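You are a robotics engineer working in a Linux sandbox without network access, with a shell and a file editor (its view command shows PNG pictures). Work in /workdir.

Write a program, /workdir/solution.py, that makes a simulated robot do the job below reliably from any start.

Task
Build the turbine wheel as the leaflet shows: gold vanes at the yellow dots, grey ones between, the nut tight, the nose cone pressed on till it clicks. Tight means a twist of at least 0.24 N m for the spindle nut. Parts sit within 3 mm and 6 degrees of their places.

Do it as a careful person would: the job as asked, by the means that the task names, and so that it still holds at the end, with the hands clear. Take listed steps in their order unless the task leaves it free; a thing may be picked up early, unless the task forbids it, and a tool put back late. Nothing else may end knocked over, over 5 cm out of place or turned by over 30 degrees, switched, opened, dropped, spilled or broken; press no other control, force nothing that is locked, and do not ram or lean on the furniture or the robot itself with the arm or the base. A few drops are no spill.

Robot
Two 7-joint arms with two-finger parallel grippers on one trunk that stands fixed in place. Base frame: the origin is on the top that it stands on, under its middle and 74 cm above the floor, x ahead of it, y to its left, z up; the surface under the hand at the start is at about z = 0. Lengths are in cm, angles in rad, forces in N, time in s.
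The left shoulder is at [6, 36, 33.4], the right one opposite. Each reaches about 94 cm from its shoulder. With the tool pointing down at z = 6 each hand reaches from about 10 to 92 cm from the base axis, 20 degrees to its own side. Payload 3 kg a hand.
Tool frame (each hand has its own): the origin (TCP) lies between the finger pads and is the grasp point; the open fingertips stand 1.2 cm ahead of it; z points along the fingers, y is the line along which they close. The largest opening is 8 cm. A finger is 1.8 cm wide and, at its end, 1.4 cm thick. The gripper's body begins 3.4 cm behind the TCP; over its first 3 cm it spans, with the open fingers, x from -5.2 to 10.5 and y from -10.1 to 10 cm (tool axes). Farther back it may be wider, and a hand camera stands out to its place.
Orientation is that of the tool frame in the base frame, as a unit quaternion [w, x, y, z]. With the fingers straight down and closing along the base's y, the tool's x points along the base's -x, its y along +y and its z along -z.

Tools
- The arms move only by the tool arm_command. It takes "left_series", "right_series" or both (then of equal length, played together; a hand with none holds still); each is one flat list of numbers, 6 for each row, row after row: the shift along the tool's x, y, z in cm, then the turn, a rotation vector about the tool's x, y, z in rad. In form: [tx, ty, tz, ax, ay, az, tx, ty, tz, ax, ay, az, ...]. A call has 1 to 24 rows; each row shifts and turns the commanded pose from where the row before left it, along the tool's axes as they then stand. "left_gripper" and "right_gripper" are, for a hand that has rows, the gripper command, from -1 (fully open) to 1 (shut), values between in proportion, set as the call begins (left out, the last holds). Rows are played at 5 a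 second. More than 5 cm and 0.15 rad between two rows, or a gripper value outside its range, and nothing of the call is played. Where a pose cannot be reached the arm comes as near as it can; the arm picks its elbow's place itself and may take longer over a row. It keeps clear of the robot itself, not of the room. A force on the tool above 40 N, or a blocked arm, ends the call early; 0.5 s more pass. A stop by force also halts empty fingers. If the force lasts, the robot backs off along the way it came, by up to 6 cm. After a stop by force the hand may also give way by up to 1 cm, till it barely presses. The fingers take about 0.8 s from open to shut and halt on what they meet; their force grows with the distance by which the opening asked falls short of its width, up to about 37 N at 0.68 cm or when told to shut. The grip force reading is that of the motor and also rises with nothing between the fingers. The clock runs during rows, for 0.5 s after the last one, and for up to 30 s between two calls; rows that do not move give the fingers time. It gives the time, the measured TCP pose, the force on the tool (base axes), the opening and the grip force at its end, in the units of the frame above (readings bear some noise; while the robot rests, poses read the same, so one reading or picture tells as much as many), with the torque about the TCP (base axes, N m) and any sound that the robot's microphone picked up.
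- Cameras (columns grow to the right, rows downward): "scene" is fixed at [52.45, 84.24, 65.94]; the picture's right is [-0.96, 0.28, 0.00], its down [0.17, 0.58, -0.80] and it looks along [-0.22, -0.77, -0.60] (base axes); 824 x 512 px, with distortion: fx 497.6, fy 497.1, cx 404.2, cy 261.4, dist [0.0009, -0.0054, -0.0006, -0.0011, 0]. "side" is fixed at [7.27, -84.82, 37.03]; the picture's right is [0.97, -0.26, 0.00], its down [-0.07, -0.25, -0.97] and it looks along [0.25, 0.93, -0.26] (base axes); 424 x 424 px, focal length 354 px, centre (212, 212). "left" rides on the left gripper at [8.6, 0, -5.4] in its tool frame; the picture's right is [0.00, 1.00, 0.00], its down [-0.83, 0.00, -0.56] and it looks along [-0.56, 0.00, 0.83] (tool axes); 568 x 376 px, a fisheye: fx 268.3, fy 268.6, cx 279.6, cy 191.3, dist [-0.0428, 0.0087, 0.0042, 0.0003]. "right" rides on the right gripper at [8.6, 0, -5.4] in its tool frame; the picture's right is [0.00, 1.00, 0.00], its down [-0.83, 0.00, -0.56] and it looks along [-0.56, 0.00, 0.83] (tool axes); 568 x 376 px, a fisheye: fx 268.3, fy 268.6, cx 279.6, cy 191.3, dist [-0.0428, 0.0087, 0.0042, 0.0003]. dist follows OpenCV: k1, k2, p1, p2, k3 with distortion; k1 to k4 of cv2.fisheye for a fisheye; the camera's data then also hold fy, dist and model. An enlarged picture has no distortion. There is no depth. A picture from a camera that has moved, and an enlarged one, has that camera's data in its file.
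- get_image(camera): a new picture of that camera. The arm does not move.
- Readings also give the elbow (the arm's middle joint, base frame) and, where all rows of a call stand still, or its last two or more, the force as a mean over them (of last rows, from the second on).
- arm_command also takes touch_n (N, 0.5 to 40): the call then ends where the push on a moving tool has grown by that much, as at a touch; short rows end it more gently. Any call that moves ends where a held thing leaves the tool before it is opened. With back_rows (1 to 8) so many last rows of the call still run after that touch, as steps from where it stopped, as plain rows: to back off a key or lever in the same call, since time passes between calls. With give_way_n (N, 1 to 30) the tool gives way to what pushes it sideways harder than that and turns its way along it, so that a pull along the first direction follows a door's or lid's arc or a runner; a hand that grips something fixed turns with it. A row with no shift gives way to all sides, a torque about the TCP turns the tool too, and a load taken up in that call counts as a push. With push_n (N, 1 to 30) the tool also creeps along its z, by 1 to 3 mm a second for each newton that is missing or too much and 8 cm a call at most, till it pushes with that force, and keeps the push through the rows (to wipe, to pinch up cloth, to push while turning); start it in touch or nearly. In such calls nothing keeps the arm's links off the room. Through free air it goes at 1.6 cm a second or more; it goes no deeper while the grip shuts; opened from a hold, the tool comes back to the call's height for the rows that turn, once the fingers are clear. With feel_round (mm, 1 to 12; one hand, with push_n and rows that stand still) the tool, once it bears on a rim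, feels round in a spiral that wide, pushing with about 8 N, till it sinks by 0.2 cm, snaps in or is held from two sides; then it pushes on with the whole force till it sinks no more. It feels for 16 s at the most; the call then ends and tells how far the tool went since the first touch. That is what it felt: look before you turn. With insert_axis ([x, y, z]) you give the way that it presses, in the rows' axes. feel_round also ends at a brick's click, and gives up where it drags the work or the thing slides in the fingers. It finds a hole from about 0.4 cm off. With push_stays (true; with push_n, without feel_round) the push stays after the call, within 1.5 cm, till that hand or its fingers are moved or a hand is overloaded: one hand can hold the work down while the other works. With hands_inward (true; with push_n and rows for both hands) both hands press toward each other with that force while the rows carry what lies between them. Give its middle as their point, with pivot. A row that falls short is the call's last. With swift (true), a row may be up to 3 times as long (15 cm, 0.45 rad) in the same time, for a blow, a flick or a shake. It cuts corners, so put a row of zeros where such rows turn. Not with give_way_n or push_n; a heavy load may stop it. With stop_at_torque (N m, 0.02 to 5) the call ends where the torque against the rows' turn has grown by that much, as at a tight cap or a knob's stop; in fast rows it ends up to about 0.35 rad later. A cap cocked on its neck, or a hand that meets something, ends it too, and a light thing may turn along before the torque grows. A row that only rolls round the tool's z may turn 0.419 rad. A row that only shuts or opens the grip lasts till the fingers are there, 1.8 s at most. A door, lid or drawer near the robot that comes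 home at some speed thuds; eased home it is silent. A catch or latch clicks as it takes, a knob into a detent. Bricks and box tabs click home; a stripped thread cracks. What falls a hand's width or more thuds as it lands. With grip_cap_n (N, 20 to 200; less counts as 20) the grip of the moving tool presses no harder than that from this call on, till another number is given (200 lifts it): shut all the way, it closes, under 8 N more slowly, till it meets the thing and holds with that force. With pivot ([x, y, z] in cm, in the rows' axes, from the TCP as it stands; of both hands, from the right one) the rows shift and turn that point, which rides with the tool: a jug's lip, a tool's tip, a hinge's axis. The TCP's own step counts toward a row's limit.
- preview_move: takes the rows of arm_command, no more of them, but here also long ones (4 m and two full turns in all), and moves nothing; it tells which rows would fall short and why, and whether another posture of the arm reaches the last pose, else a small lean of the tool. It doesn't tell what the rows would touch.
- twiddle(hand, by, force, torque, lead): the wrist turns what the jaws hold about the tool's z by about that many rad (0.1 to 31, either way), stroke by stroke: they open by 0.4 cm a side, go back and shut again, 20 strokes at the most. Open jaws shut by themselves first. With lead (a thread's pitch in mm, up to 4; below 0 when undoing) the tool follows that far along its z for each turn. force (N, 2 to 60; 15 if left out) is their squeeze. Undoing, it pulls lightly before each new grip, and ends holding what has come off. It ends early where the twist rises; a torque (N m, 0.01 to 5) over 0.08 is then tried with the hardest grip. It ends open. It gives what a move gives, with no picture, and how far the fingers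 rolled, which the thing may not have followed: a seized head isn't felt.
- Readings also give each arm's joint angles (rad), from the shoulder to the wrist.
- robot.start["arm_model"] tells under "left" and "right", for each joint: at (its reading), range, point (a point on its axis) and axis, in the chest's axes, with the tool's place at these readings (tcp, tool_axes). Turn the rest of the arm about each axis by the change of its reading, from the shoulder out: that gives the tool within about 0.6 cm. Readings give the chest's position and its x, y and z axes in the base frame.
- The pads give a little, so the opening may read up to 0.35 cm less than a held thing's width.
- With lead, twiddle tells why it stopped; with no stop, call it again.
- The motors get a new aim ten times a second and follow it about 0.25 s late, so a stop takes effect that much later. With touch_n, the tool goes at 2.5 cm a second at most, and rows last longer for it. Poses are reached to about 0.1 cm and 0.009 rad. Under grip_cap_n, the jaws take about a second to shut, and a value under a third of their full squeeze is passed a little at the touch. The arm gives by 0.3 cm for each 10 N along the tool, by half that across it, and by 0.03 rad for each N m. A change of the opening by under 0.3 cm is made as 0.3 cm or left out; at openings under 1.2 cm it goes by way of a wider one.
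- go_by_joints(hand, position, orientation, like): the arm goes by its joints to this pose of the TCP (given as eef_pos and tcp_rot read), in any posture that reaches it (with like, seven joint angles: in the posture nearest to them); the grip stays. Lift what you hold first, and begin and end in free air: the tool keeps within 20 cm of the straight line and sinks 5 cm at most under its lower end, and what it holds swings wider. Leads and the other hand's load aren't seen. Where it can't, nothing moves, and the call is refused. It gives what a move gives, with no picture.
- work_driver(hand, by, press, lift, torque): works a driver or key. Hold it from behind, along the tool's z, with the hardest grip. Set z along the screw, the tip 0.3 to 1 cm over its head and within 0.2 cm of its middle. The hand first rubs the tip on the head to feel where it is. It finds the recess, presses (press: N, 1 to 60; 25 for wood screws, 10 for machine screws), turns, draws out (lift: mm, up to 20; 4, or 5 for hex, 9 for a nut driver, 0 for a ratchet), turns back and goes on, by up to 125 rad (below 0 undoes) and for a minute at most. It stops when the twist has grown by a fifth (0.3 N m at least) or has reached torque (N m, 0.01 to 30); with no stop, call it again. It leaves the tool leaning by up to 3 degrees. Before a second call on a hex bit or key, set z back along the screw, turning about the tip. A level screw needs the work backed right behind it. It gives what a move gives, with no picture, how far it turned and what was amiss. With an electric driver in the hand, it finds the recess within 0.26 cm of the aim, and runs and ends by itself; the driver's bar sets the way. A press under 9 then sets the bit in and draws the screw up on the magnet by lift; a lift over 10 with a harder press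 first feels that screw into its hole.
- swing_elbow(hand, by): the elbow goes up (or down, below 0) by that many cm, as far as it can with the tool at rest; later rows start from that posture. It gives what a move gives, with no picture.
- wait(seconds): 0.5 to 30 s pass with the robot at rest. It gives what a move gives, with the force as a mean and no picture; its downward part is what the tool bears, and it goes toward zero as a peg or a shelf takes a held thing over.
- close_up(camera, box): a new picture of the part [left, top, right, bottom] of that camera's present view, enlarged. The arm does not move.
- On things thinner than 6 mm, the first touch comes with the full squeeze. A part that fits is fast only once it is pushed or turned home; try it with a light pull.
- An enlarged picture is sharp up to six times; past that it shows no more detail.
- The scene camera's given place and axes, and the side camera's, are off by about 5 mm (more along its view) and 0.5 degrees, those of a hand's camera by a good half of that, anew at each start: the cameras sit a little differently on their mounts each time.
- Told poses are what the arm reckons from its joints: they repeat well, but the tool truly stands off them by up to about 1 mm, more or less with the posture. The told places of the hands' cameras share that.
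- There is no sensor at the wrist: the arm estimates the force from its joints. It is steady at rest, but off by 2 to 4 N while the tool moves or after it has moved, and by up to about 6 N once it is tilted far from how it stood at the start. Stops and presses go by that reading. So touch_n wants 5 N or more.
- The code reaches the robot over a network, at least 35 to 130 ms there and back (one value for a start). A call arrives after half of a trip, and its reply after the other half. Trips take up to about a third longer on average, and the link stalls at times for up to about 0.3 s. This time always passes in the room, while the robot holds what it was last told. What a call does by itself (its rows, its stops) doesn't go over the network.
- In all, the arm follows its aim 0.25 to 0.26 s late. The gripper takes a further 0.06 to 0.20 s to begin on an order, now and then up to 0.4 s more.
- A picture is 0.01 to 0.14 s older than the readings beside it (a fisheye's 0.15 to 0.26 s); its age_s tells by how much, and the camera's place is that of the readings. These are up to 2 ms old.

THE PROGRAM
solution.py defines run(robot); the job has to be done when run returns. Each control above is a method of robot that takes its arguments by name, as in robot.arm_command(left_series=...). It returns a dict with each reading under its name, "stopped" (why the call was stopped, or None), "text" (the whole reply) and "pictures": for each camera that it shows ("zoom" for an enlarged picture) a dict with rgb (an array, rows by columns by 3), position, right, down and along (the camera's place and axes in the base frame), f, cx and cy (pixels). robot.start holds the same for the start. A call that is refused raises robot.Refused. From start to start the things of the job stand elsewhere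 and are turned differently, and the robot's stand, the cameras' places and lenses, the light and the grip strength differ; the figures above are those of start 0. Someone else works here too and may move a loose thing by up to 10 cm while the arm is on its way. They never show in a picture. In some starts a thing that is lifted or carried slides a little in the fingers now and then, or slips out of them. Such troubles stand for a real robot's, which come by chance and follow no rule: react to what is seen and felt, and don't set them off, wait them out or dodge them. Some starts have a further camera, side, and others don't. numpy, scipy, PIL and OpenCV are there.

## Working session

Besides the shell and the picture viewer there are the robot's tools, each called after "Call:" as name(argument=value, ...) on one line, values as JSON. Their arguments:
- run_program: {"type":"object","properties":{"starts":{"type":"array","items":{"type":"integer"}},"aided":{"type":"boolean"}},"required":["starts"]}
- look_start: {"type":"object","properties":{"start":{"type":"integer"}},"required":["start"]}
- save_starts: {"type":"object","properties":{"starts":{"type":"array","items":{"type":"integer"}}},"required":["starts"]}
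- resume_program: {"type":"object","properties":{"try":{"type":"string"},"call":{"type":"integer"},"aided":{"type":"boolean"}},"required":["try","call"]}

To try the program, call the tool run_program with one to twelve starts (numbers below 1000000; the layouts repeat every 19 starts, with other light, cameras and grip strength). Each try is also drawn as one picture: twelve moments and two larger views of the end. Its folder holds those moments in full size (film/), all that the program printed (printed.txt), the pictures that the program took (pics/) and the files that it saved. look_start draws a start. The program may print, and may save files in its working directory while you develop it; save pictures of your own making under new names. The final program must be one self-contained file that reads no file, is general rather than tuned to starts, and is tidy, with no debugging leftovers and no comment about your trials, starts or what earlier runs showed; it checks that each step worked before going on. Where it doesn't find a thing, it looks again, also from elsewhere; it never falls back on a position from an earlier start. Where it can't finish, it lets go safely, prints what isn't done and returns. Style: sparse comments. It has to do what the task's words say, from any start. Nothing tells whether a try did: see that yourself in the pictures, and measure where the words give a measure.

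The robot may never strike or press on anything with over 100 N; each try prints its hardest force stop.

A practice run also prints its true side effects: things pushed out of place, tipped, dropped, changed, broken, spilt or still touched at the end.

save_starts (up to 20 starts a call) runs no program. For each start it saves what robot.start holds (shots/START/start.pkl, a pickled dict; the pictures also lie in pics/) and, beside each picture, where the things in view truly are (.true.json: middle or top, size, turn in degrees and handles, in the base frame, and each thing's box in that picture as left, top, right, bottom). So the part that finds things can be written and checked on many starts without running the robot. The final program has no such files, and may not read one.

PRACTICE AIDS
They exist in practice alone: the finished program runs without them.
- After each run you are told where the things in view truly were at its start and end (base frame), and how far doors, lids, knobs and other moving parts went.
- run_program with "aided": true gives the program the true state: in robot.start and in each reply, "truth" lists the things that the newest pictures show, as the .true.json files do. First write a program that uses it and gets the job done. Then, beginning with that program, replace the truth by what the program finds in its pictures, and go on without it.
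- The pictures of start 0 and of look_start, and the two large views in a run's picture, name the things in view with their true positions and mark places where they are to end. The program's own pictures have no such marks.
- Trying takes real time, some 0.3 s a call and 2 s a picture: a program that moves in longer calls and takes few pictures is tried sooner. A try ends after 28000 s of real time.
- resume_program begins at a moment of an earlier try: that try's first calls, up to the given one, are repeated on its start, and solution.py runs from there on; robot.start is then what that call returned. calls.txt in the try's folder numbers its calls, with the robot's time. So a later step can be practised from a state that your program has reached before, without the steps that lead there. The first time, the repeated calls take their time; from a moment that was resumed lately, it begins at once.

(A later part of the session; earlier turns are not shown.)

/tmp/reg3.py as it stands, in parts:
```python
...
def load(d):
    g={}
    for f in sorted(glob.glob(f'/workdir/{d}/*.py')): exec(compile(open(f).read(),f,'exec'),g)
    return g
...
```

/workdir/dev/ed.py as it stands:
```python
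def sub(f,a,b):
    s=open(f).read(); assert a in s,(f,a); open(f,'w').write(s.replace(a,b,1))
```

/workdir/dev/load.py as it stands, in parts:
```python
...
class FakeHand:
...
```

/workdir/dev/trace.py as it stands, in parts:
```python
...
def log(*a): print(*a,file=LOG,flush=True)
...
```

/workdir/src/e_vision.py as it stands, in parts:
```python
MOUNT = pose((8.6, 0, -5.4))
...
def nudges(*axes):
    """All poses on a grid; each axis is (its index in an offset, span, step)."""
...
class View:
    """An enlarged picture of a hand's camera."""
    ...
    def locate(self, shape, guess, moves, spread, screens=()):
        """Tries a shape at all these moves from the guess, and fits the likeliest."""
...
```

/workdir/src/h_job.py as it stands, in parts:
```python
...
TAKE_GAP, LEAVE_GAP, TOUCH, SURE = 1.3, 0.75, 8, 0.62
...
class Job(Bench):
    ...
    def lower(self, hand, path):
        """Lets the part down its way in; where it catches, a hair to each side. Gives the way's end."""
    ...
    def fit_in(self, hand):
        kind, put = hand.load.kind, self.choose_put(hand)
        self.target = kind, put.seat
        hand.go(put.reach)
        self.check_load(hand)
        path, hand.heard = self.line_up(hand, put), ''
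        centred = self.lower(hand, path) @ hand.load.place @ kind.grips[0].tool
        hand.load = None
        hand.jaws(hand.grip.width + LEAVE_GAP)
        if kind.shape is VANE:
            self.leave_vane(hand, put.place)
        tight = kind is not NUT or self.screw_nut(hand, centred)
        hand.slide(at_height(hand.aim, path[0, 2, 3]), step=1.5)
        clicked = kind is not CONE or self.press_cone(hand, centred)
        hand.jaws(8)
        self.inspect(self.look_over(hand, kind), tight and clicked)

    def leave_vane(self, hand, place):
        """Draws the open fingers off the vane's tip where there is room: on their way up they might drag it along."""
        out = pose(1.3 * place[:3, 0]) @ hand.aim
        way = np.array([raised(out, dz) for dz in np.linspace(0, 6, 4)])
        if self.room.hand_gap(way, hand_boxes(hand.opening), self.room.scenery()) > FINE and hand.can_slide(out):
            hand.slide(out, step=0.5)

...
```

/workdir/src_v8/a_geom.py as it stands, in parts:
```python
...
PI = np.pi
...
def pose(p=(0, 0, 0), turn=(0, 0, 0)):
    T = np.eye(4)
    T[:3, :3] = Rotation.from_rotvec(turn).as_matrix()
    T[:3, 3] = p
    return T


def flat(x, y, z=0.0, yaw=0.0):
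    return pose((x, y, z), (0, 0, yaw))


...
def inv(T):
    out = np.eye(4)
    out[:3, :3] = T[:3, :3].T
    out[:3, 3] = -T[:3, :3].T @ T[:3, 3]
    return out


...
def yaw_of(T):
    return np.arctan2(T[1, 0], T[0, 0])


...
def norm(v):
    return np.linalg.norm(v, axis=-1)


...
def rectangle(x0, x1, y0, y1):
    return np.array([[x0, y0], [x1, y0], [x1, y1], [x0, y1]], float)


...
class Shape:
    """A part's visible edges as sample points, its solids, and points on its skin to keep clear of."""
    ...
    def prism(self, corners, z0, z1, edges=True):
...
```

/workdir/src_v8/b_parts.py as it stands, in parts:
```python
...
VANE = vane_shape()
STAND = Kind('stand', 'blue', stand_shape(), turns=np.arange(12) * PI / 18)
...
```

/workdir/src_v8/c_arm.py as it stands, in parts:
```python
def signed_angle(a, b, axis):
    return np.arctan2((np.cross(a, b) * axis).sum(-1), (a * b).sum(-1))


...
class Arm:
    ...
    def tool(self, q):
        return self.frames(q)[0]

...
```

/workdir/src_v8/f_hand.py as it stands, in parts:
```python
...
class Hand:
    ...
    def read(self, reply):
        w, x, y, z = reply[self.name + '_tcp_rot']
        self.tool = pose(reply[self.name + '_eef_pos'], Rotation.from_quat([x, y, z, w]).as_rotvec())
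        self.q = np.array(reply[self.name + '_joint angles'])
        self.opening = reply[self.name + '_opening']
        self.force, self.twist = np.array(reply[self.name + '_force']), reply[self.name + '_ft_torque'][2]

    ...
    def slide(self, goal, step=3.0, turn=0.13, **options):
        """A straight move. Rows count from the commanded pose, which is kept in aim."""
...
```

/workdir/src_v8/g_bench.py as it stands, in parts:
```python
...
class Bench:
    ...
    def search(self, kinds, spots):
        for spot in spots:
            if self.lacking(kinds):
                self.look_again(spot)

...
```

View /workdir/start0/pics/000_scene.png

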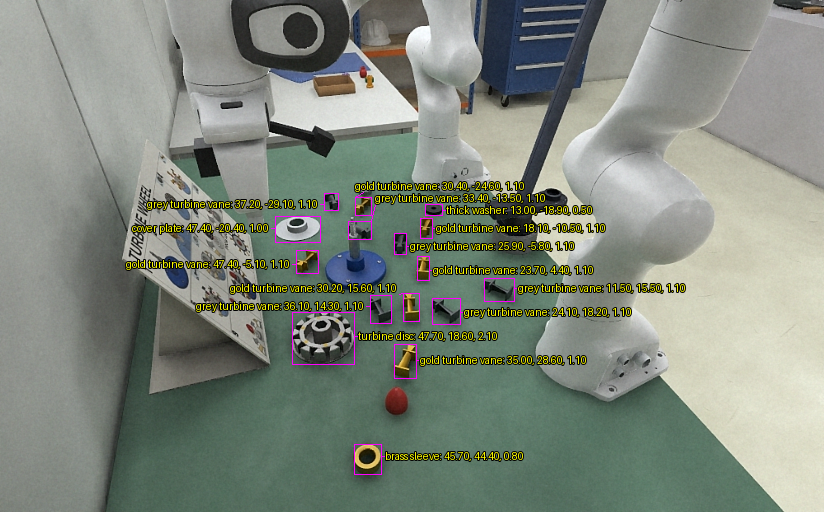

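View /workdir/runs/057_start150/film.png

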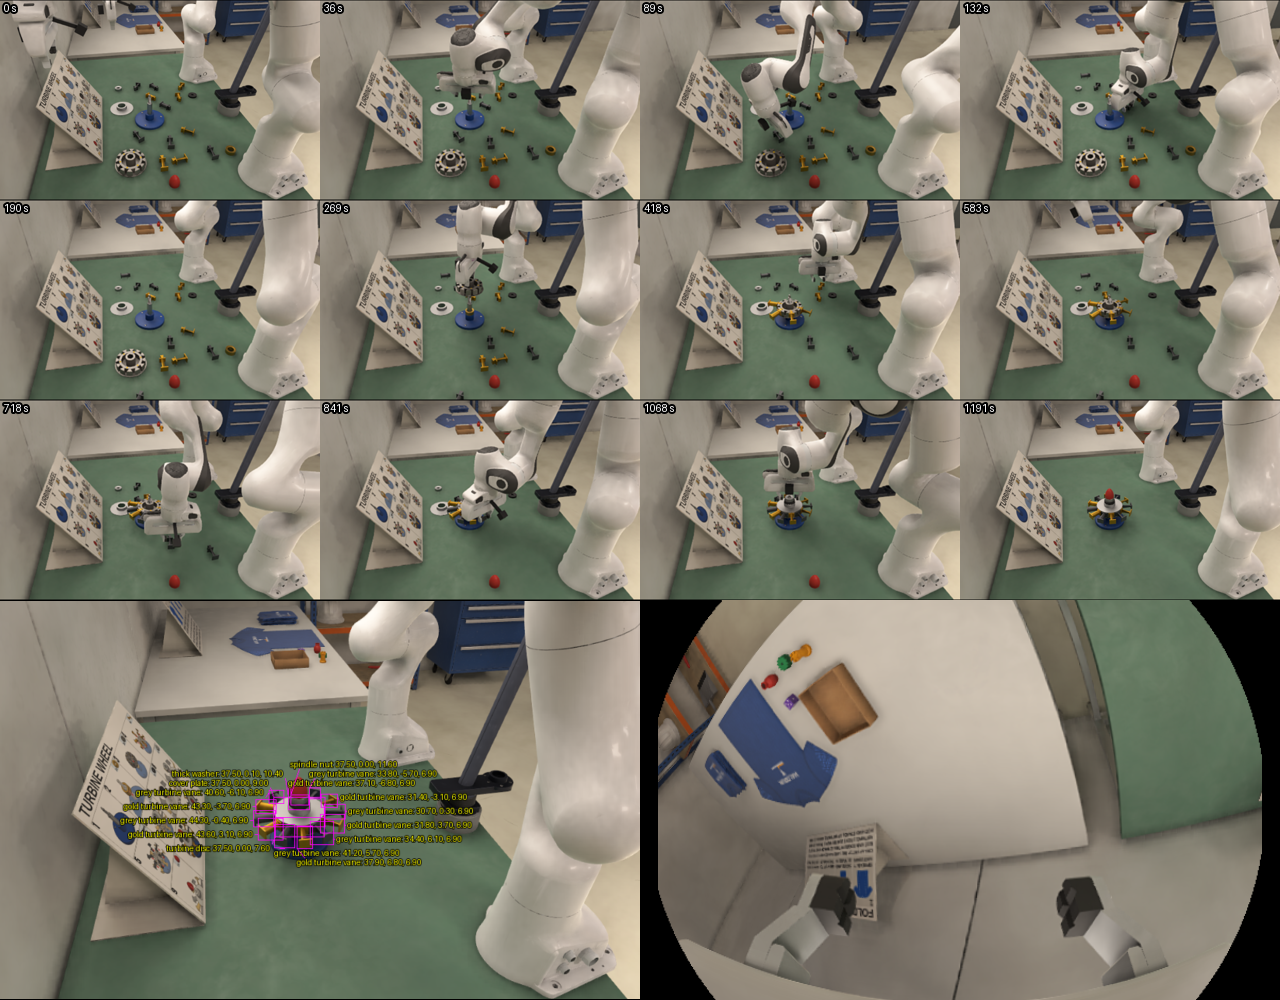

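```bash
cd /workdir; cat dev/trace.py; ls runs | sed 's/_.*//' | uniq -c | tail -15; ls runs/*/views.pkl | sed 's/_.*//' | uniq -c | tail -12
```

```text
import pickle,time,traceback
np.set_printoptions(precision=3,suppress=True,linewidth=200,legacy="1.25")
LOG=open('trace.txt','w'); VIEWS=[]; DEPTH=[0]
def log(*a): print(*a,file=LOG,flush=True)
def _wrap(cls,name,after=None,before=None):
    f=getattr(cls,name)
    def g(self,*a,**k):
        if before: before(self,*a,**k)
        r=f(self,*a,**k)
        if after: after(self,r,*a,**k)
        return r
    setattr(cls,name,g)
NC=[0]
def _call(h,r,control,**a):
    extra={k:v for k,v in a.items() if 'series' not in k and k not in('like','orientation','position','hand')}
    log(f"  t={r['time']:.0f} {h.name[0]} {control[:7]} {extra} -> {h.tool[:3,3]} F{h.force} M{h.twist} o={h.opening} g={r[h.name+'_finger_force']}",'STOP '+r['stopped'] if r['stopped'] else '','HEARD '+str(r.get('heard')) if r.get('heard') else '')
_wrap(Hand,'call',_call)
_hc=Hand.call; NOW=[0]; HOPS=[]
def _hc2(h,control,**a):
    q0=h.q.copy()
    try:
        r=_hc(h,control,**a); NOW[0]=r['time']
        if control=='go_by_joints': HOPS.append((h.name,q0,np.array(a['like']),h.other.q.copy(),h.q.copy(),h.opening))
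        return r
    except h.robot.Refused as e:
        if control=='go_by_joints': HOPS.append((h.name,q0,np.array(a['like']),h.other.q.copy(),None,h.opening))
        log('  REFUSED',h.name,control,e,'q',h.q,'to',np.array(a.get('like',0)),np.array(a.get('position',0))); raise
Hand.call=_hc2
import io,zlib
def _consts(robot): return [robot,STAND,*ORDER,*PARKS]+[g for k in ORDER for g in k.grips]
def _dump(job):
    ids={id(c):i for i,c in enumerate(_consts(job.hands[0].robot))}; cl={Job:'Job',Hand:'Hand',Arm:'Arm',Room:'Room',Thing:'Thing',Grip:'Grip',Reach:'Reach'}
    class P(pickle.Pickler):
        def persistent_id(s,o): return cl.get(o) if isinstance(o,type) else ids.get(id(o))
    b=io.BytesIO(); P(b).dump(job); return zlib.compress(b.getvalue())
def _undump(data,robot):
    class U(pickle.Unpickler):
        def persistent_load(s,i): return globals()[i] if isinstance(i,str) else _consts(robot)[i]
    return U(io.BytesIO(zlib.decompress(data))).load()
STATES={}
def _save(job,*a):
    job.hands[0].robot.wait(seconds=0.5) if 0 else None
    STATES[NOW[0]]=_dump(job); log('## state',NOW[0])
_wrap(Job,'make_room',None,_save)
def _look(h,v,point,radius):
    v.n=len(VIEWS); v.rec=dict(hand=h.name,jpg=cv2.imencode('.png',v.rgb)[1],f=v.f,centre=v.centre,tool=v.tool,aim=h.aim,opening=v.opening,mount=h.mount,tint=h.mat_tint,fits=[],
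        load=h.load and (h.load.kind.name,h.load.place.copy()),built=[(t.kind.name,t.place.copy()) for t in h.room.built])
    VIEWS.append(v.rec); log(f' view {v.n} f={v.f:.0f} tool-aim',offset(h.aim,v.tool))
_wrap(Hand,'look',_look)
_NAMES={id(k.shape):k.name for k in (STAND,)+ORDER}
def _in(*a,**k): DEPTH[0]+=1
def _fit(what):
    def g(v,r,shape,guess,*a,**k):
        DEPTH[0]-=1
        if DEPTH[0]==0:
            v.rec['fits'].append((what,_NAMES[id(shape)],guess.copy(),r.place.copy(),r.score)); log(f'   {what} {_NAMES[id(shape)]} score {r.score:.2f} off',offset(guess,r.place))
    return g
_wrap(View,'fit',_fit('fit'),_in); _wrap(View,'locate',_fit('locate'),_in)
_detect=detect
def detect(view,kinds,upset=()):
    DEPTH[0]+=1; r=_detect(view,kinds,upset); DEPTH[0]-=1
    log('   detect',view.n,[(t.kind.name,*t.middle[:2].round(1).tolist())+(() if t.upright else ('FALLEN',)) for t in r]); return r
def _cs(h,goal):
    t=h.robot.preview_move(**h.rows(goal,2))['text']
    if 'every row is in reach' not in t: log('  PREVIEW',h.name,'q',h.q,'goal',goal[:3,3],t[:400])
    return 'every row is in reach' in t
Hand.can_slide=_cs
_wrap(Hand,'go',None,lambda h,r: log(f'  go {h.name} cost {r.cost:.2f} q',r.posture,'park',[i for i,p in enumerate(PARKS) if p is r.park]))
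for _n in ('take','fit_in','set_aside','make_room','calibrate','inspect','screw_nut','press_cone','fetch','withdraw','seat_view','leave_vane'):
    if hasattr(Job,_n): _wrap(Job,_n,None,lambda s,*a,_n=_n,**k: log('==',_n,[getattr(x,'name',None) or (x.thing.kind.name,x.reach.hand.name,x.thing.middle[:2],round(lean_of(x.path[-1]),2),round(x.grip.width,2)) for x in a if hasattr(x,'name') or hasattr(x,'thing')],'cpu',round(time.process_time())))
_wrap(Bench,'survey',lambda s,r: log('stand',s.room.built[0].place[:2,3],np.degrees(yaw_of(s.room.built[0].place)),[offset(MOUNT,h.mount) for h in s.hands]))
_si=Setback.__init__
def _sb(self,*a): log('!! SETBACK',*a); _si(self,*a)
Setback.__init__=_sb
_run=run
def run(robot):
    try: _run(robot)
    except Exception: print(traceback.format_exc()[-1500:]); log(traceback.format_exc())
    finally: pickle.dump(VIEWS,open('views.pkl','wb')); pickle.dump(STATES,open('states.pkl','wb')); pickle.dump(HOPS,open('hops.pkl','wb'))
_sa=Job.seen_astray
def _sa2(job,*a):
    DEPTH[0]+=1; r=_sa(job,*a); DEPTH[0]-=1; log('## ASTRAY',[(t.middle,round(tilt_of(t.place),2),round(yaw_of(t.place),2)) for t in r]); return r
Job.seen_astray=_sa2
      1 043
      1 044
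      1 045
     10 046
      1 047
      1 048
      1 049
      1 050
      1 051
     12 052
     12 053
      1 054
      1 055
      8 056
     12 057
     12 runs/039
      1 runs/040
      1 runs/041
     12 runs/042
      1 runs/045
     10 runs/046
      1 runs/047
      1 runs/048
      1 runs/049
      1 runs/050
      1 runs/051
      8 runs/056
```

```bash
cd /workdir; for r in 056_start100 056_start93 056_start96 056_start110 056_start121; do echo $r; grep -E "^== (fit_in|screw_nut|press_cone|inspect)|fit disc|take \[" runs/$r/trace.txt | python3 -c "
import sys,re
out=[];k=''
for l in sys.stdin:
    if 'take' in l: k=re.search(r\"\('(.*?)'\",l)[1][:4]
    elif 'fit disc' in l:
        v=[float(x) for x in re.search(r'off \[(.*?)\]',l)[1].split()]
        out.append(f'{k}:{v[5]*57.3:.1f}')
print(' '.join(out))
"; done; ls runs/057_start150/pics | tail -30; cat runs/057_start150/pics/$(ls runs/057_start150/pics | grep json | tail -1)
```

```text
056_start100
disc:0.1 gold:0.2 gold:0.5 gold:0.5 gold:0.5 gold:0.7 gold:0.7 gold:0.8 gold:0.5 gold:0.5 gold:0.6 gold:0.3 gold:0.5 grey:0.5 grey:0.5 grey:0.5 grey:0.3 grey:0.3 grey:0.5 grey:0.5 grey:0.5 grey:0.6 grey:0.5 grey:0.6 grey:0.5 cove:0.4 cove:0.1
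056_start93
disc:0.1 gold:0.1 gold:0.1 gold:-0.1 gold:-0.0 gold:-0.1 gold:-0.2 gold:-0.2 gold:-0.2 gold:-0.2 gold:-0.7 gold:-0.7 gold:-0.7 grey:-0.9 grey:-0.7 grey:-0.6 grey:-0.7 grey:-0.7 grey:-0.5 grey:-0.6 grey:-0.4 grey:-0.6 grey:-0.6 grey:-0.8 grey:-0.7 grey:-0.8 cove:-0.7 cove:-1.8
056_start96
disc:0.1 gold:0.0 gold:-0.1 gold:-0.1 gold:-0.3 gold:-0.3 gold:-0.3 gold:-0.9 gold:-1.1 gold:-0.9 gold:-0.8 gold:-0.7 gold:-0.9 gold:-0.9 gold:-1.1 grey:-1.1 grey:-0.6 grey:-0.6 grey:-0.5 grey:-0.5 grey:-0.5 grey:-0.5 grey:-0.5 grey:-0.6 grey:-0.5 grey:-0.6 grey:-0.5 cove:-0.5 cove:-1.7
056_start110
disc:0.1 gold:-0.1 gold:0.5 gold:0.5 gold:0.4 gold:0.2 gold:0.4 gold:0.3 gold:0.5 gold:0.4 gold:0.3 gold:0.5 gold:0.3 grey:0.4 grey:0.5 grey:0.2 grey:0.4 grey:0.5 grey:0.9 grey:0.7 grey:1.0 grey:1.1 grey:1.0 grey:0.7 grey:0.6 cove:0.7 cove:0.6
056_start121
disc:-0.0 gold:-0.2 gold:-0.2 gold:-0.2 gold:-0.1 gold:-0.1 gold:-0.6 gold:-0.6 gold:-0.6 gold:-0.5 gold:-1.0 gold:-0.9 gold:-1.0 grey:-1.0 grey:-1.0 grey:-1.1 grey:-1.0 grey:-0.9 grey:-1.0 grey:-0.9 grey:-1.0 grey:-1.1 grey:-1.0 grey:-1.2 grey:-1.3 grey:-1.3 grey:-1.3 cove:-1.1 cove:-1.5
664_zoom.json
664_zoom.png
676_zoom.json
676_zoom.png
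681_zoom.json
681_zoom.png
692_zoom.json
692_zoom.png
701_zoom.json
701_zoom.png
707_zoom.json
707_zoom.png
718_zoom.json
718_zoom.png
722_zoom.json
722_zoom.png
731_zoom.json
731_zoom.png
735_zoom.json
735_zoom.png
746_zoom.json
746_zoom.png
777_zoom.json
777_zoom.png
787_zoom.json
787_zoom.png
798_zoom.json
798_zoom.png
819_zoom.json
819_zoom.png
{"position": [41.79, -7.44, 25.85], "right": [-0.866, -0.5, 0.0047], "down": [-0.4101, 0.7157, 0.5653], "along": [-0.2861, 0.4876, -0.8249], "f": 406.2, "cx": 311.6, "cy": 340.7, "age_s": 0.164}
```

```bash
cd /workdir; sed -n 1,175p src/e_vision.py; sed -n '/^class Shape/,$p' src/a_geom.py
```

```text
MOUNT = pose((8.6, 0, -5.4))
MOUNT[:3, :3] = Rotation.from_matrix([[0, -0.8268, -0.5625], [1, 0, 0], [0, -0.5625, 0.8268]]).as_matrix()
FISHEYE_F, FISHEYE_CENTRE = 266.0, np.array([279.6, 191.3])
SIGHT = np.array([-np.sin(0.38), 0, np.cos(0.38)])
COLOURS = ('mat', 'red', 'gold', 'blue', 'grey')
Fit = namedtuple('Fit', 'place score weight')

# A spread says how far a part may be from where it is expected: shifts and turns in its own frame.
FREE = np.array([1, 1, 1, 0.1, 0.1, 0.1])
ASKEW = np.array([1, 1, 1, 0.3, 0.3, 0.3])


def lying(place):
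    """The spread of a part that can only slide and turn on the table."""
    vertical = np.abs(place[2, :3]) > 0.7
    return np.r_[np.where(vertical, 0.04, 1), np.where(vertical, 0.5, 0.004 if place[2, 2] > 0.9 else 0.03)]


def offset(A, B):
    D = inv(A) @ B
    return np.r_[D[:3, 3], turn_of(D)]


def nudges(*axes):
    """All poses on a grid; each axis is (its index in an offset, span, step)."""
    values = [[0.0]] * 6
    for index, span, step in axes:
        values[index] = np.linspace(-span, span, 1 + 2 * int(round(span / step)))
    rows = np.array(list(product(*values)))
    T = np.tile(np.eye(4), (len(rows), 1, 1))
    T[:, :3, 3], T[:, :3, :3] = rows[:, :3], Rotation.from_rotvec(rows[:, 3:]).as_matrix()
    return T


NEARBY = nudges((0, 1.05, 0.15), (1, 1.05, 0.15), (5, 0.15, 0.05))
PERCHES = raised(nudges((0, 2.1, 0.3), (1, 2.1, 0.3), (2, 1.6, 0.8), (3, 0.4, 0.2), (4, 0.4, 0.2)), 1.6)


class View:
    """An enlarged picture of a hand's camera."""

    def __init__(self, picture, hand):
        self.rgb, self.f = picture['rgb'], picture['f']
        self.centre = np.array([picture['cx'], picture['cy']])
        axes = Rotation.from_matrix(np.c_[picture['right'], picture['down'], picture['along']]).as_matrix()
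        self.tool = pose(hand.tool[:3, 3])
        self.tool[:3, :3] = axes @ MOUNT[:3, :3].T
        self.hand, self.opening = hand, hand.opening
        self.size = np.array(self.rgb.shape[1::-1])
        self.soft = cv2.GaussianBlur(16 * np.sqrt(self.rgb.astype(np.float32) + 8), (0, 0), 1.0)
        logs = np.log(cv2.GaussianBlur(self.rgb.astype(np.float32), (0, 0), 1.2) + 6)
        tint = logs[..., [0, 2]] - logs[..., 1:2]
        if hand.mat_tint is None:
            hand.mat_tint = np.median(tint[(tint[..., 0] < -0.08) & (tint[..., 1] < -0.05)], 0)
        red, blue = np.moveaxis(tint - hand.mat_tint, -1, 0)
        tests = [(abs(red) < 0.12) & (abs(blue) < 0.16), (red > 0.7) & (blue > -0.4), blue < -0.3,
                 (blue > 0.4) & (red < 0.2), (red > 0) & (blue > -0.16)]
        self.colour = np.select(tests, range(len(COLOURS)), len(COLOURS)).astype(np.uint8)
        self.fingers = Shape(1)
        for x0, y0, z0, x1, y1, z1 in finger_boxes(self.opening):
            self.fingers.prism(rectangle(x0, x1, y0, y1), z0, z1, edges=False)

    @property
    def camera(self):
        return self.tool @ self.hand.mount

    def project(self, P):
        Q = apply(inv(self.camera), P)
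        return self.centre + self.f * Q[..., :2] / np.maximum(Q[..., 2:], 0.1)

    def shows(self, pixels, margin=0):
        return ((pixels >= margin) & (pixels <= self.size - 1 - margin)).all(-1)

    def lookup(self, pixels):
        u, v = np.moveaxis(np.clip(pixels.round(), 0, self.size - 1).astype(int), -1, 0)
        return v, u

    def has(self, colour, P):
        pixels = self.project(P)
        return self.shows(pixels) & (self.colour[self.lookup(pixels)] == COLOURS.index(colour))

    def clear(self, P, screens=()):
        """Which points are in the picture, with neither the fingers nor these things in front of them."""
        keep = self.shows(self.project(P), 6)
        for shape, place in [(self.fingers, self.tool)] + [(t.kind.shape, t.place) for t in screens]:
            keep &= ~shape.hides(apply(inv(place), P), apply(inv(place), self.camera[:3, 3]), 0.02)
        return keep

    def exposed(self, shape, place, screens):
        P, tangents = shape.visible(apply(inv(place), self.camera[:3, 3]))
        keep = self.clear(apply(place, P), screens)
        return P[keep], tangents[keep]

    def edges_near(self, P, tangents, reach):
        """For each point of a model's edge, the picture's edge across from it, its normal and its strength."""
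        pixels = self.project(P)
        t = self.project(P + 0.01 * tangents) - pixels
        t /= norm(t)[:, None] + 1e-9
        n, steps = t[:, ::-1] * [-1, 1], np.arange(-reach - 2, reach + 3)
        grid = (pixels[:, None, None] + steps[:, None, None] * n[:, None, None]
                + np.linspace(-3, 3, 5)[:, None] * t[:, None, None])
        grid = grid.astype(np.float32).reshape(len(P), -1, 2)
        profile = cv2.remap(self.soft, grid, None, cv2.INTER_LINEAR, borderMode=cv2.BORDER_REPLICATE)
        profile = profile.reshape(len(P), len(steps), 5, 3).mean(2)
        slope = norm(profile[:, 2:] - profile[:, :-2]) / 2
        before, peak, after = slope[:, :-2], slope[:, 1:-1], slope[:, 2:]
        merit = np.where((peak >= after) & (peak > before), np.sqrt(peak), 0) * np.exp(-(steps[2:-2] / reach) ** 2)
        best = np.arange(len(P)), merit.argmax(1)
        a, b, c = before[best], peak[best], after[best]
        across = steps[2:-2][best[1]] + np.clip(0.5 * (a - c) / np.minimum(a - 2 * b + c, -1e-6), -1, 1)
        return pixels + across[:, None] * n, n, np.clip((b - 1.5) / 4, 0, 1) * (merit[best] > 0)

    def edge_maps(self, reach):
        """For eight directions, how near each pixel is to an edge that runs that way."""
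        gx, gy = (cv2.Sobel(self.soft, -1, dx, 1 - dx, scale=1 / 8) for dx in (1, 0))
        xx, yy, xy = (gx * gx).sum(2), (gy * gy).sum(2), (gx * gy).sum(2)
        strength, angle = np.clip((np.sqrt(xx + yy) - 2) / 4, 0, 1), np.arctan2(2 * xy, xx - yy) + np.float32(PI)
        kernel = cv2.getStructuringElement(cv2.MORPH_ELLIPSE, (2 * reach - 1,) * 2)
        maps = [strength * np.maximum(np.cos(angle - k * np.float32(PI / 4)), 0) ** 2 for k in range(8)]
        return np.array([cv2.GaussianBlur(cv2.dilate(m, kernel), (0, 0), reach / 2) for m in maps])

    def fit(self, shape, guess, spread, screens=(), start=None, reaches=(6, 4, 3)):
        """Moves a shape till its edges lie on the picture's. The score is the share of edges found."""
        T = guess if start is None else start
        for reach in reaches:
            P, tangents = self.exposed(shape, T, screens)
            if len(P) < 20:
                return Fit(T, 0.0, np.zeros((6, 6)))
            target, n, strength = self.edges_near(apply(T, P), tangents @ T[:3, :3].T, reach)
            for _ in range(6):
                M = inv(self.camera) @ T
                Q = apply(M, P)
                miss = ((self.centre + self.f * Q[:, :2] / Q[:, 2:] - target) * n).sum(1)
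                pull = np.c_[n, -(n * Q[:, :2]).sum(1) / Q[:, 2]] * self.f / Q[:, 2:] @ M[:3, :3]
                J = np.c_[pull, np.cross(P, pull) * [1, 1, bool(shape.prisms)]]
                w = 0.25 * strength / (1 + (miss / max(0.8, reach / 4)) ** 2)
                weight = J.T @ (J * w[:, None])
                gradient = J.T @ (w * miss) + offset(guess, T) / spread ** 2
                step = -np.linalg.solve(weight + np.diag(spread ** -2), gradient)
                T = T @ pose(step[:3], step[3:])
        tolerance = max(1.0, 0.03 * self.f / Q[:, 2].mean())
        return Fit(T, np.mean(strength * np.exp(-0.5 * (miss / tolerance) ** 2)), weight)

    def locate(self, shape, guess, moves, spread, screens=()):
        """Tries a shape at all these moves from the guess, and fits the likeliest."""
        P, tangents = self.exposed(shape, guess, screens)
        if len(P) < 20:
            return Fit(guess, 0.0, np.zeros((6, 6)))
        some = np.random.default_rng(0).permutation(len(P))[:160]
        places = guess @ moves
        pixels, ahead = (self.project(p[some] @ places[:, :3, :3].transpose(0, 2, 1) + places[:, None, :3, 3])
                         for p in (P, P + 0.01 * tangents))
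        way = np.round(np.arctan2(*np.moveaxis(ahead - pixels, -1, 0)[::-1]) * 8 / PI).astype(int) % 8
        reach = max(2, round(0.08 * self.f / norm(guess[:3, 3] - self.camera[:3, 3])))
        merit = (self.edge_maps(reach)[(way, *self.lookup(pixels))] * self.shows(pixels)).mean(1)
        fits = []
        for _ in range(3):
            k = merit.argmax()
            fits.append(self.fit(shape, guess, spread, screens, places[k], (2 * reach + 2, reach + 2, 4, 3)))
            merit[norm(pixels - pixels[k]).mean(1) < 2.5 * reach] = -1
        return max(fits, key=lambda fit: fit.score)

    def share(self, colour, thing, screens=()):
        """The share of a thing's outline that shows this colour."""
        eye = apply(inv(thing.place), self.camera[:3, 3])
        P = thing.kind.body
        P = apply(thing.place, P[thing.kind.shape.hides(P + (P - eye) * 0.5, eye, -0.06)])
        P = P[self.clear(P, screens)]
        return self.has(colour, P).mean() if len(P) > 5 else 0.0

    def plan(self, z, scale=6, half=30):
        """A level plane seen from above: its colours, where it is paler than the mat, and the grid of its places."""
        eye, ahead = self.camera[:3, 3], self.camera[:3, :3] @ np.r_[self.size / 2 - self.centre, self.f]
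class Shape:
    """A part's visible edges as sample points, its solids, and points on its skin to keep clear of."""

    def __init__(self, gap):
        self.gap = gap
        self.points, self.tangents, self.skin = np.zeros((3, 0, 3))
        self.flanks, self.prisms, self.tubes = [], [], []

    def add(self, points, tangents):
        self.points = np.vstack([self.points, points])
        self.tangents = np.vstack([self.tangents, tangents])

    def line(self, a, b):
        self.add(*along(a, b, self.gap))

    def loop(self, corners, z):
        for a, b in zip(corners, np.roll(corners, -1, 0)):
            self.line([*a, z], [*b, z])

    def circle(self, r, z, centre=(0, 0)):
        c = polygon(1, max(12, int(2 * PI * r / self.gap)))
        self.add(level(r * c + centre, z), level(c[:, ::-1] * [-1, 1], 0))

    def prism(self, corners, z0, z1, edges=True):
        ahead = np.roll(corners, -1, 0)
        n = (ahead - corners)[:, ::-1] * [1, -1] / norm(ahead - corners)[:, None]
        self.prisms.append((np.vstack([level(n, 0), [0, 0, 1], [0, 0, -1]]), np.r_[(n * corners).sum(1), z1, -z0]))
        rim = np.vstack([corners] + [along(a, b, 0.7)[0] for a, b in zip(corners, ahead) if norm(b - a) > 1])
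        self.skin = np.vstack([self.skin] + [level(rim, z) for z in np.linspace(z0, z1, 2 + int(z1 - z0))])
        if edges:
            self.loop(corners, z0)
            self.loop(corners, z1)
            for c in corners:
                self.line([*c, z0], [*c, z1])

    def tube(self, bore, r, z0, z1, rims=(0, 1), top=None):
        """A turned solid of radius r, tapering to the radius top if that is given."""
        top = top or r
        self.tubes.append((bore, top, z0, z1))
        for radius, z in np.linspace((r, z0), (top, z1), 2 + int(z1 - z0)):
            self.skin = np.vstack([self.skin, level(polygon(radius, 3 + int(8 * radius)), z)])
        for i in rims:
            self.circle((r, top)[i], (z0, z1)[i])
        if z1 - z0 > 0.5:
            self.flanks.append((r, z0, top, z1))

    def hides(self, P, eye, margin=-0.004):
        """Which of the points P lie behind a solid, seen from eye (both in the part's frame)."""
        D = eye - P
        t0 = 0.04 / norm(D)
        hidden = np.zeros(len(P), bool)
        with np.errstate(divide='ignore', invalid='ignore'):
            for A, b in self.prisms:
                slope, room = D @ A.T + 1e-12, b + margin - P @ A.T
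                t = room / slope
                enter = np.maximum(np.where(slope < 0, t, -np.inf).max(1), t0)
                hidden |= enter < np.minimum(np.where(slope > 0, t, np.inf).min(1), 1)
            for bore, r, z0, z1 in self.tubes:
                ta, tb = (z0 - margin - P[:, 2]) / D[:, 2], (z1 + margin - P[:, 2]) / D[:, 2]
                lo, hi = np.maximum(np.minimum(ta, tb), t0), np.minimum(np.maximum(ta, tb), 1)
                mid = np.clip(-(P[:, :2] * D[:, :2]).sum(1) / ((D[:, :2] ** 2).sum(1) + 1e-12), lo, hi)
                near, first, last = (norm(P[:, :2] + t[:, None] * D[:, :2]) for t in (mid, lo, hi))
                hidden |= (lo < hi) & (near < r + margin) & (np.maximum(first, last) > bore - margin)
        return hidden

    def visible(self, eye):
        parts = [(self.points, self.tangents)]
        rho, phi = np.hypot(eye[0], eye[1]), np.arctan2(eye[1], eye[0])
        for r0, z0, r1, z1 in self.flanks:
            c = (r0 + (r1 - r0) / (z1 - z0) * (eye[2] - z0)) / max(rho, 1e-6)
            for a in (phi + np.arccos(c), phi - np.arccos(c)) if abs(c) < 1 else ():
                u = np.array([np.cos(a), np.sin(a)])
                parts.append(along([*(r0 * u), z0], [*(r1 * u), z1], self.gap))
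        P, T = np.vstack([p for p, _ in parts]), np.vstack([t for _, t in parts])
        keep = ~self.hides(P, eye)
        return P[keep], T[keep]
```

```bash
cd /workdir; cat > dev/wheelyaw.py <<'E'
# wheelyaw.py RUNPREFIX [N]: the wheel's yaw (deg) in the last pictures of each try
exec(open('/workdir/dev/load.py').read())
W=Shape(0.2)
for k in range(12):
    R=flat(0,0,0,k*PI/6)[:2,:2].T
    W.prism((rectangle(2.44,2.75,-1.3,1.3)+[6.85,0])@R,5.85,8.0)
    W.prism((np.array([[-1.25,-0.45],[2.44,-0.65],[2.44,0.65],[-1.25,0.45]])+[6.85,0])@R,6.0,7.9,edges=False)
W.tubes+=[(0,5.4,5.6,8.4),(0,2.3,8,16)]
def view(f):
    j=json.load(open(f[:-3]+'json')); h=FakeHand('x'); h.opening=5.0; h.mat_tint=np.zeros(2)
    C=pose(j['position']); C[:3,:3]=Rotation.from_matrix(np.c_[j['right'],j['down'],j['along']]).as_matrix(); h.tool=C@inv(MOUNT)
    return View(dict(j,rgb=cv2.imread(f)[...,::-1]),h)
N=int(sys.argv[2]) if len(sys.argv)>2 else 16
for d in sorted(glob.glob(f'/workdir/runs/{sys.argv[1]}_*'),key=lambda d:int(d.split('start')[1])):
    F=sorted(glob.glob(d+'/pics/*_zoom.png'),key=lambda f:int(f.split('/')[-1].split('_')[0]))[-N:]
    c=view(F[-1]).tool[:2,3]; c=np.round(c/2.5)*2.5; out=[]
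    for f in F:
        v=view(f)
        if norm(v.tool[:2,3]-c)>9.5 or v.tool[2,3]>24: out.append('  .  '); continue
        fit=v.locate(W,flat(*c,0,0),nudges((0,0.6,0.2),(1,0.6,0.2),(2,0.3,0.3),(5,0.08,0.02)),np.array([.6,.6,.4,.006,.006,.2]))
        out.append(f'{np.degrees(yaw_of(fit.place)):5.1f}' if fit.score>0.3 else '  ?  ')
    print(d.split('/')[-1].ljust(13),' '.join(out),flush=True)
E
python3 dev/wheelyaw.py 057 18 > /tmp/a.txt & python3 dev/wheelyaw.py 052 18 > /tmp/b.txt; wait; cat /tmp/a.txt /tmp/b.txt;  python3 dev/wheelyaw.py 053 18
```

```text
057_start133    .     .     .     .     .     .     .    -0.8  -0.8   .    -0.4  -0.6   .    -0.7  -1.2   .    -1.3  -1.3
057_start134    .     .     .     .     .     .     .     0.3   0.4   .    -0.1  -0.1   .    -0.1  -0.6   .    -0.6  -0.6
057_start137    .     .     .     .     .     .     .     0.7   0.7   .     0.7   0.7   .     0.7  -0.1   .    -0.0  -0.0
057_start139    .     .     .     .     .     ?    -1.9   .     .     .    -0.7  -0.5   .    -0.8  -1.2   .    -1.2  -1.2
057_start140    .     .     .     .     .     0.2   0.3   .     .     .     0.4   0.2   .     0.0  -0.4   .     0.0  -0.0
057_start141    .     .     .     .     .    -1.0  -1.0   .     .     .    -0.7  -0.6   .    -1.4  -1.5   .    -1.3  -1.2
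057_start144    .     .     .    -0.7  -0.6   .     .     .    -0.7  -0.7   .    -0.7  -1.0   .     .     .    -1.0  -1.1
057_start146    .     .     .     .     .     .     .    -0.4  -0.6   .    -0.4  -0.9   .    -0.8  -1.5   .    -1.1  -1.1
057_start147    .     .     .     .     .     0.3   0.5   .     .     .     0.5   0.7   .     0.5  -0.0   .     0.0   0.1
057_start148    .     .     .     .     .     ?    -0.6   .    -0.5  -0.6   .    -0.7  -1.3   .     .     .    -0.8  -1.3
057_start150    .     .     .     .     .     .    -2.5  -2.5   .    -2.4  -2.4  -2.4   .    -2.4  -3.0   .    -3.4  -3.4
057_start151    .     .     .    -1.2  -1.1   .     .     .     .     .    -1.0  -0.9   .    -1.0  -1.6   .    -1.4  -1.4
052_start89     .     .     .     .     .     .     .     ?    -1.3   .    -0.2  -0.7   .    -0.0  -0.5   .    -0.9  -0.9
052_start90     .     .     .     .     .     0.1   0.2   .     .     .     0.4   0.4   .     0.5  -0.1   .    -0.2  -0.1
052_start91     .     .     .     .     ?    -0.4   .    -0.3  -0.4  -0.5   .    -0.3  -1.0   .     .     .    -1.0  -1.0
052_start92     .     .     .     .    -0.9  -1.3   .    -0.5  -1.2   .    -1.3  -1.6   .     .     .     .    -1.5  -1.7
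052_start93     .     .     .     .     .     .     .    -0.3  -0.3   .    -0.1  -0.2   .    -0.1  -0.8   .    -0.9  -0.9
052_start94     .     .     .     .     .     .     .    -0.0  -0.2   .    -0.0   0.0   .     0.3  -0.5   .    -0.7  -0.7
052_start95     .     .     .     .     .     .     .     1.2   1.3   .     1.1   1.1   .     1.1   0.2   .     0.5   0.5
052_start96     .     .     .     .     .     .     1.0   1.1   .     1.1   1.0   .     1.0   0.6   .     0.5   0.6   0.6
052_start97     .     .     .     .     .     .     .     ?     1.4   .     0.7   0.6   .     0.7  -0.2   .    -0.8  -0.4
052_start98     .     .     .     .     .     .     .    -0.6  -0.6   .    -0.7  -0.8   .    -0.7  -1.3   .    -1.3  -1.2
052_start99     .     .     .     .     .     .     .     0.2   0.8   .     0.1   0.0   .    -0.1  -0.5   .    -0.5  -0.5
052_start100    .     .     .     .     .     .     .    -1.4  -1.0   .    -0.8  -0.9   .    -1.0  -1.6   .    -1.0  -1.0
053_start101    .     .     .     .     .    -2.6  -2.8   .     .     .    -2.1  -2.1   .    -2.2  -2.9   .    -2.8  -2.8
053_start102    .     .     .     .     .     0.3   0.3   .     .     .     0.8   0.9   .     0.6   0.4   .     0.5   0.4
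053_start103    .     .     .     .     .    -1.5  -1.3   .     .     .    -1.7  -1.7   .    -1.8  -2.4   .    -2.3  -2.3
053_start104    .     0.8   0.8   .     .     .     0.7   0.7   .     .     .     0.7   0.1   .     .     .     0.2   0.2
053_start105    .     .     .     .     .     .     .    -0.4  -0.3   .    -0.9  -0.8   .    -1.2  -1.5   .    -1.8  -1.4
053_start106    .    -1.2  -1.3   .     .     .    -0.7  -1.1  -1.0  -1.1   .    -1.3  -1.6   .     .     .    -1.7  -1.6
053_start107    .     .     .     .     .     .     ?     1.6   .    -1.2  -0.0   .     1.6   0.4   .    -0.5  -0.5  -0.4
053_start108    .     .     .     .     .     .     .     .     ?     .     .     .     .     .     .     ?     .     ?  
053_start110    .     .     .     .     .     0.1   0.2   .    -0.1   0.1   .     0.1  -0.4   .     .     .    -0.4  -0.4
053_start121    1.5   1.6   .     .     .     1.1   1.0   .     1.4   0.7   .     0.4   0.4   .     .     0.4   0.3   0.3
053_start122    .     1.5   0.5   .     .     .     .     .     0.3   0.6   .     .     .     1.4   0.7   .    -0.1  -0.2
053_start125    .     .     .     0.6   0.6   .     .     .     0.6   0.4   .     0.5  -0.3   .     .     .    -0.4  -0.3
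```

```bash
cd /workdir; sed -n 1,95p src/a_geom.py
```

```text
"""Builds the turbine wheel: sleeve, disc, gold vanes, grey vanes, cover, washer, nut, nose cone.

Lengths are in cm. A pose is a 4 x 4 matrix. All looking is done with the hand cameras, by
fitting the edges of a model of each part to enlarged pictures.
"""
from collections import Counter, namedtuple
from contextlib import suppress
from functools import cache
from itertools import product

import cv2
import numpy as np
from scipy.ndimage import binary_fill_holes
from scipy.optimize import least_squares
from scipy.sparse.csgraph import shortest_path
from scipy.spatial.distance import cdist
from scipy.spatial.transform import Rotation

PI = np.pi
ROUND = np.arange(12) * PI / 6


def pose(p=(0, 0, 0), turn=(0, 0, 0)):
    T = np.eye(4)
    T[:3, :3] = Rotation.from_rotvec(turn).as_matrix()
    T[:3, 3] = p
    return T


def flat(x, y, z=0.0, yaw=0.0):
    return pose((x, y, z), (0, 0, yaw))


def downward(yaw, pitch=0.0):
    """A tool that points down with its camera side toward yaw, that side lifted by pitch."""
    return flat(0, 0, 0, yaw) @ pose(turn=(PI, 0, 0)) @ pose(turn=(0, pitch, 0))


def inv(T):
    out = np.eye(4)
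    out[:3, :3] = T[:3, :3].T
    out[:3, 3] = -T[:3, :3].T @ T[:3, 3]
    return out


def apply(T, P):
    return np.asarray(P, float) @ T[:3, :3].T + T[:3, 3]


def turn_of(T):
    return Rotation.from_matrix(T[:3, :3]).as_rotvec()


def turned(T):
    return pose(turn=turn_of(T))


def yaw_of(T):
    return np.arctan2(T[1, 0], T[0, 0])


def tilt_of(T):
    return np.arccos(np.clip(T[2, 2], -1, 1))


def lean_of(tool):
    return PI - tilt_of(tool)


def wrap(a, period=2 * PI):
    return (a + period / 2) % period - period / 2


def norm(v):
    return np.linalg.norm(v, axis=-1)


def raised(T, dz):
    return pose((0, 0, dz)) @ T


def at_height(T, z):
    return raised(T, z - T[2, 3])


def polygon(r, n, phase=0.0):
    a = phase + 2 * PI * np.arange(n) / n
    return np.c_[r * np.cos(a), r * np.sin(a)]


def level(points, z):
    return np.c_[points, np.full(len(points), z)]


def rectangle(x0, x1, y0, y1):
```

```bash
cd /workdir; sed -n 95,118p src/a_geom.py; cp -r src src_v9; python3 - <<'E'
exec(open('dev/ed.py').read())
sub('src/h_job.py','''        centred = self.lower(hand, path) @ hand.load.place @ kind.grips[0].tool
        hand.load = None
''','''        centred = self.lower(hand, path) @ hand.load.place @ kind.grips[0].tool
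        if kind.shape is VANE:
            self.centre_disc(hand, put.place)
        hand.load = None
''')
sub('src/h_job.py','''    def leave_vane(self, hand, place):''','''    def centre_disc(self, hand, place):
        """The disc has play on its hexagon: turns it back by the held vane, a hair past where the nut will drag it."""
        axis = self.hosts[STAND].place
        present, wanted = (T[:3, 3] - axis[:3, 3] for T in (hand.aim @ hand.load.place, place))
        turn = signed_angle(present, wanted, axis[:3, 2]) + 0.01
        if abs(turn) > 0.014:
            hand.slide(axis @ flat(0, 0, 0, turn) @ inv(axis) @ hand.aim, step=0.1, touch_n=TOUCH)

    def leave_vane(self, hand, place):''')
E
```

```text
def rectangle(x0, x1, y0, y1):
    return np.array([[x0, y0], [x1, y0], [x1, y1], [x0, y1]], float)


def along(a, b, gap):
    """Points between a and b about gap apart, and the line's direction at each."""
    a, b = np.array(a, float), np.array(b, float)
    n = max(1, int(round(norm(b - a) / gap)) - 1)
    return a + np.outer((np.arange(n) + 1) / (n + 1), b - a), np.tile((b - a) / norm(b - a), (n, 1))


class Shape:
    """A part's visible edges as sample points, its solids, and points on its skin to keep clear of."""

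    def __init__(self, gap):
        self.gap = gap
        self.points, self.tangents, self.skin = np.zeros((3, 0, 3))
        self.flanks, self.prisms, self.tubes = [], [], []

    def add(self, points, tangents):
        self.points = np.vstack([self.points, points])
        self.tangents = np.vstack([self.tangents, tangents])

    def line(self, a, b):
```

```bash
cd /workdir; grep -n -A5 "^def signed_angle" src/*.py
```

```text
src/c_arm.py:3:def signed_angle(a, b, axis):
src/c_arm.py-4-    return np.arctan2((np.cross(a, b) * axis).sum(-1), (a * b).sum(-1))
src/c_arm.py-5-
src/c_arm.py-6-
src/c_arm.py-7-def spun(v, axis, a):
src/c_arm.py-8-    """v turned by a about an axis that is square to it."""
```

```bash
cd /workdir; python3 - <<'E'
exec(open('dev/ed.py').read())
sub('src/h_job.py','''        present, wanted = (T[:3, 3] - axis[:3, 3] for T in (hand.aim @ hand.load.place, place))
''','''        present, wanted = ((T - axis)[:3, 3] * [1, 1, 0] for T in (hand.aim @ hand.load.place, place))
''')
E
awk 'length>120' src/*.py
cat > dev/skew.py <<'E'

_cd=Job.centre_disc
def _cd2(job,hand,place):
    a=hand.aim.copy(); _cd(job,hand,place); log('## CENTRE',round(np.degrees(yaw_of(hand.aim@inv(a))),2))
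Job.centre_disc=_cd2
E
dev/mk.sh dev/trace.py dev/skew.py
```

```text
(no output)
```

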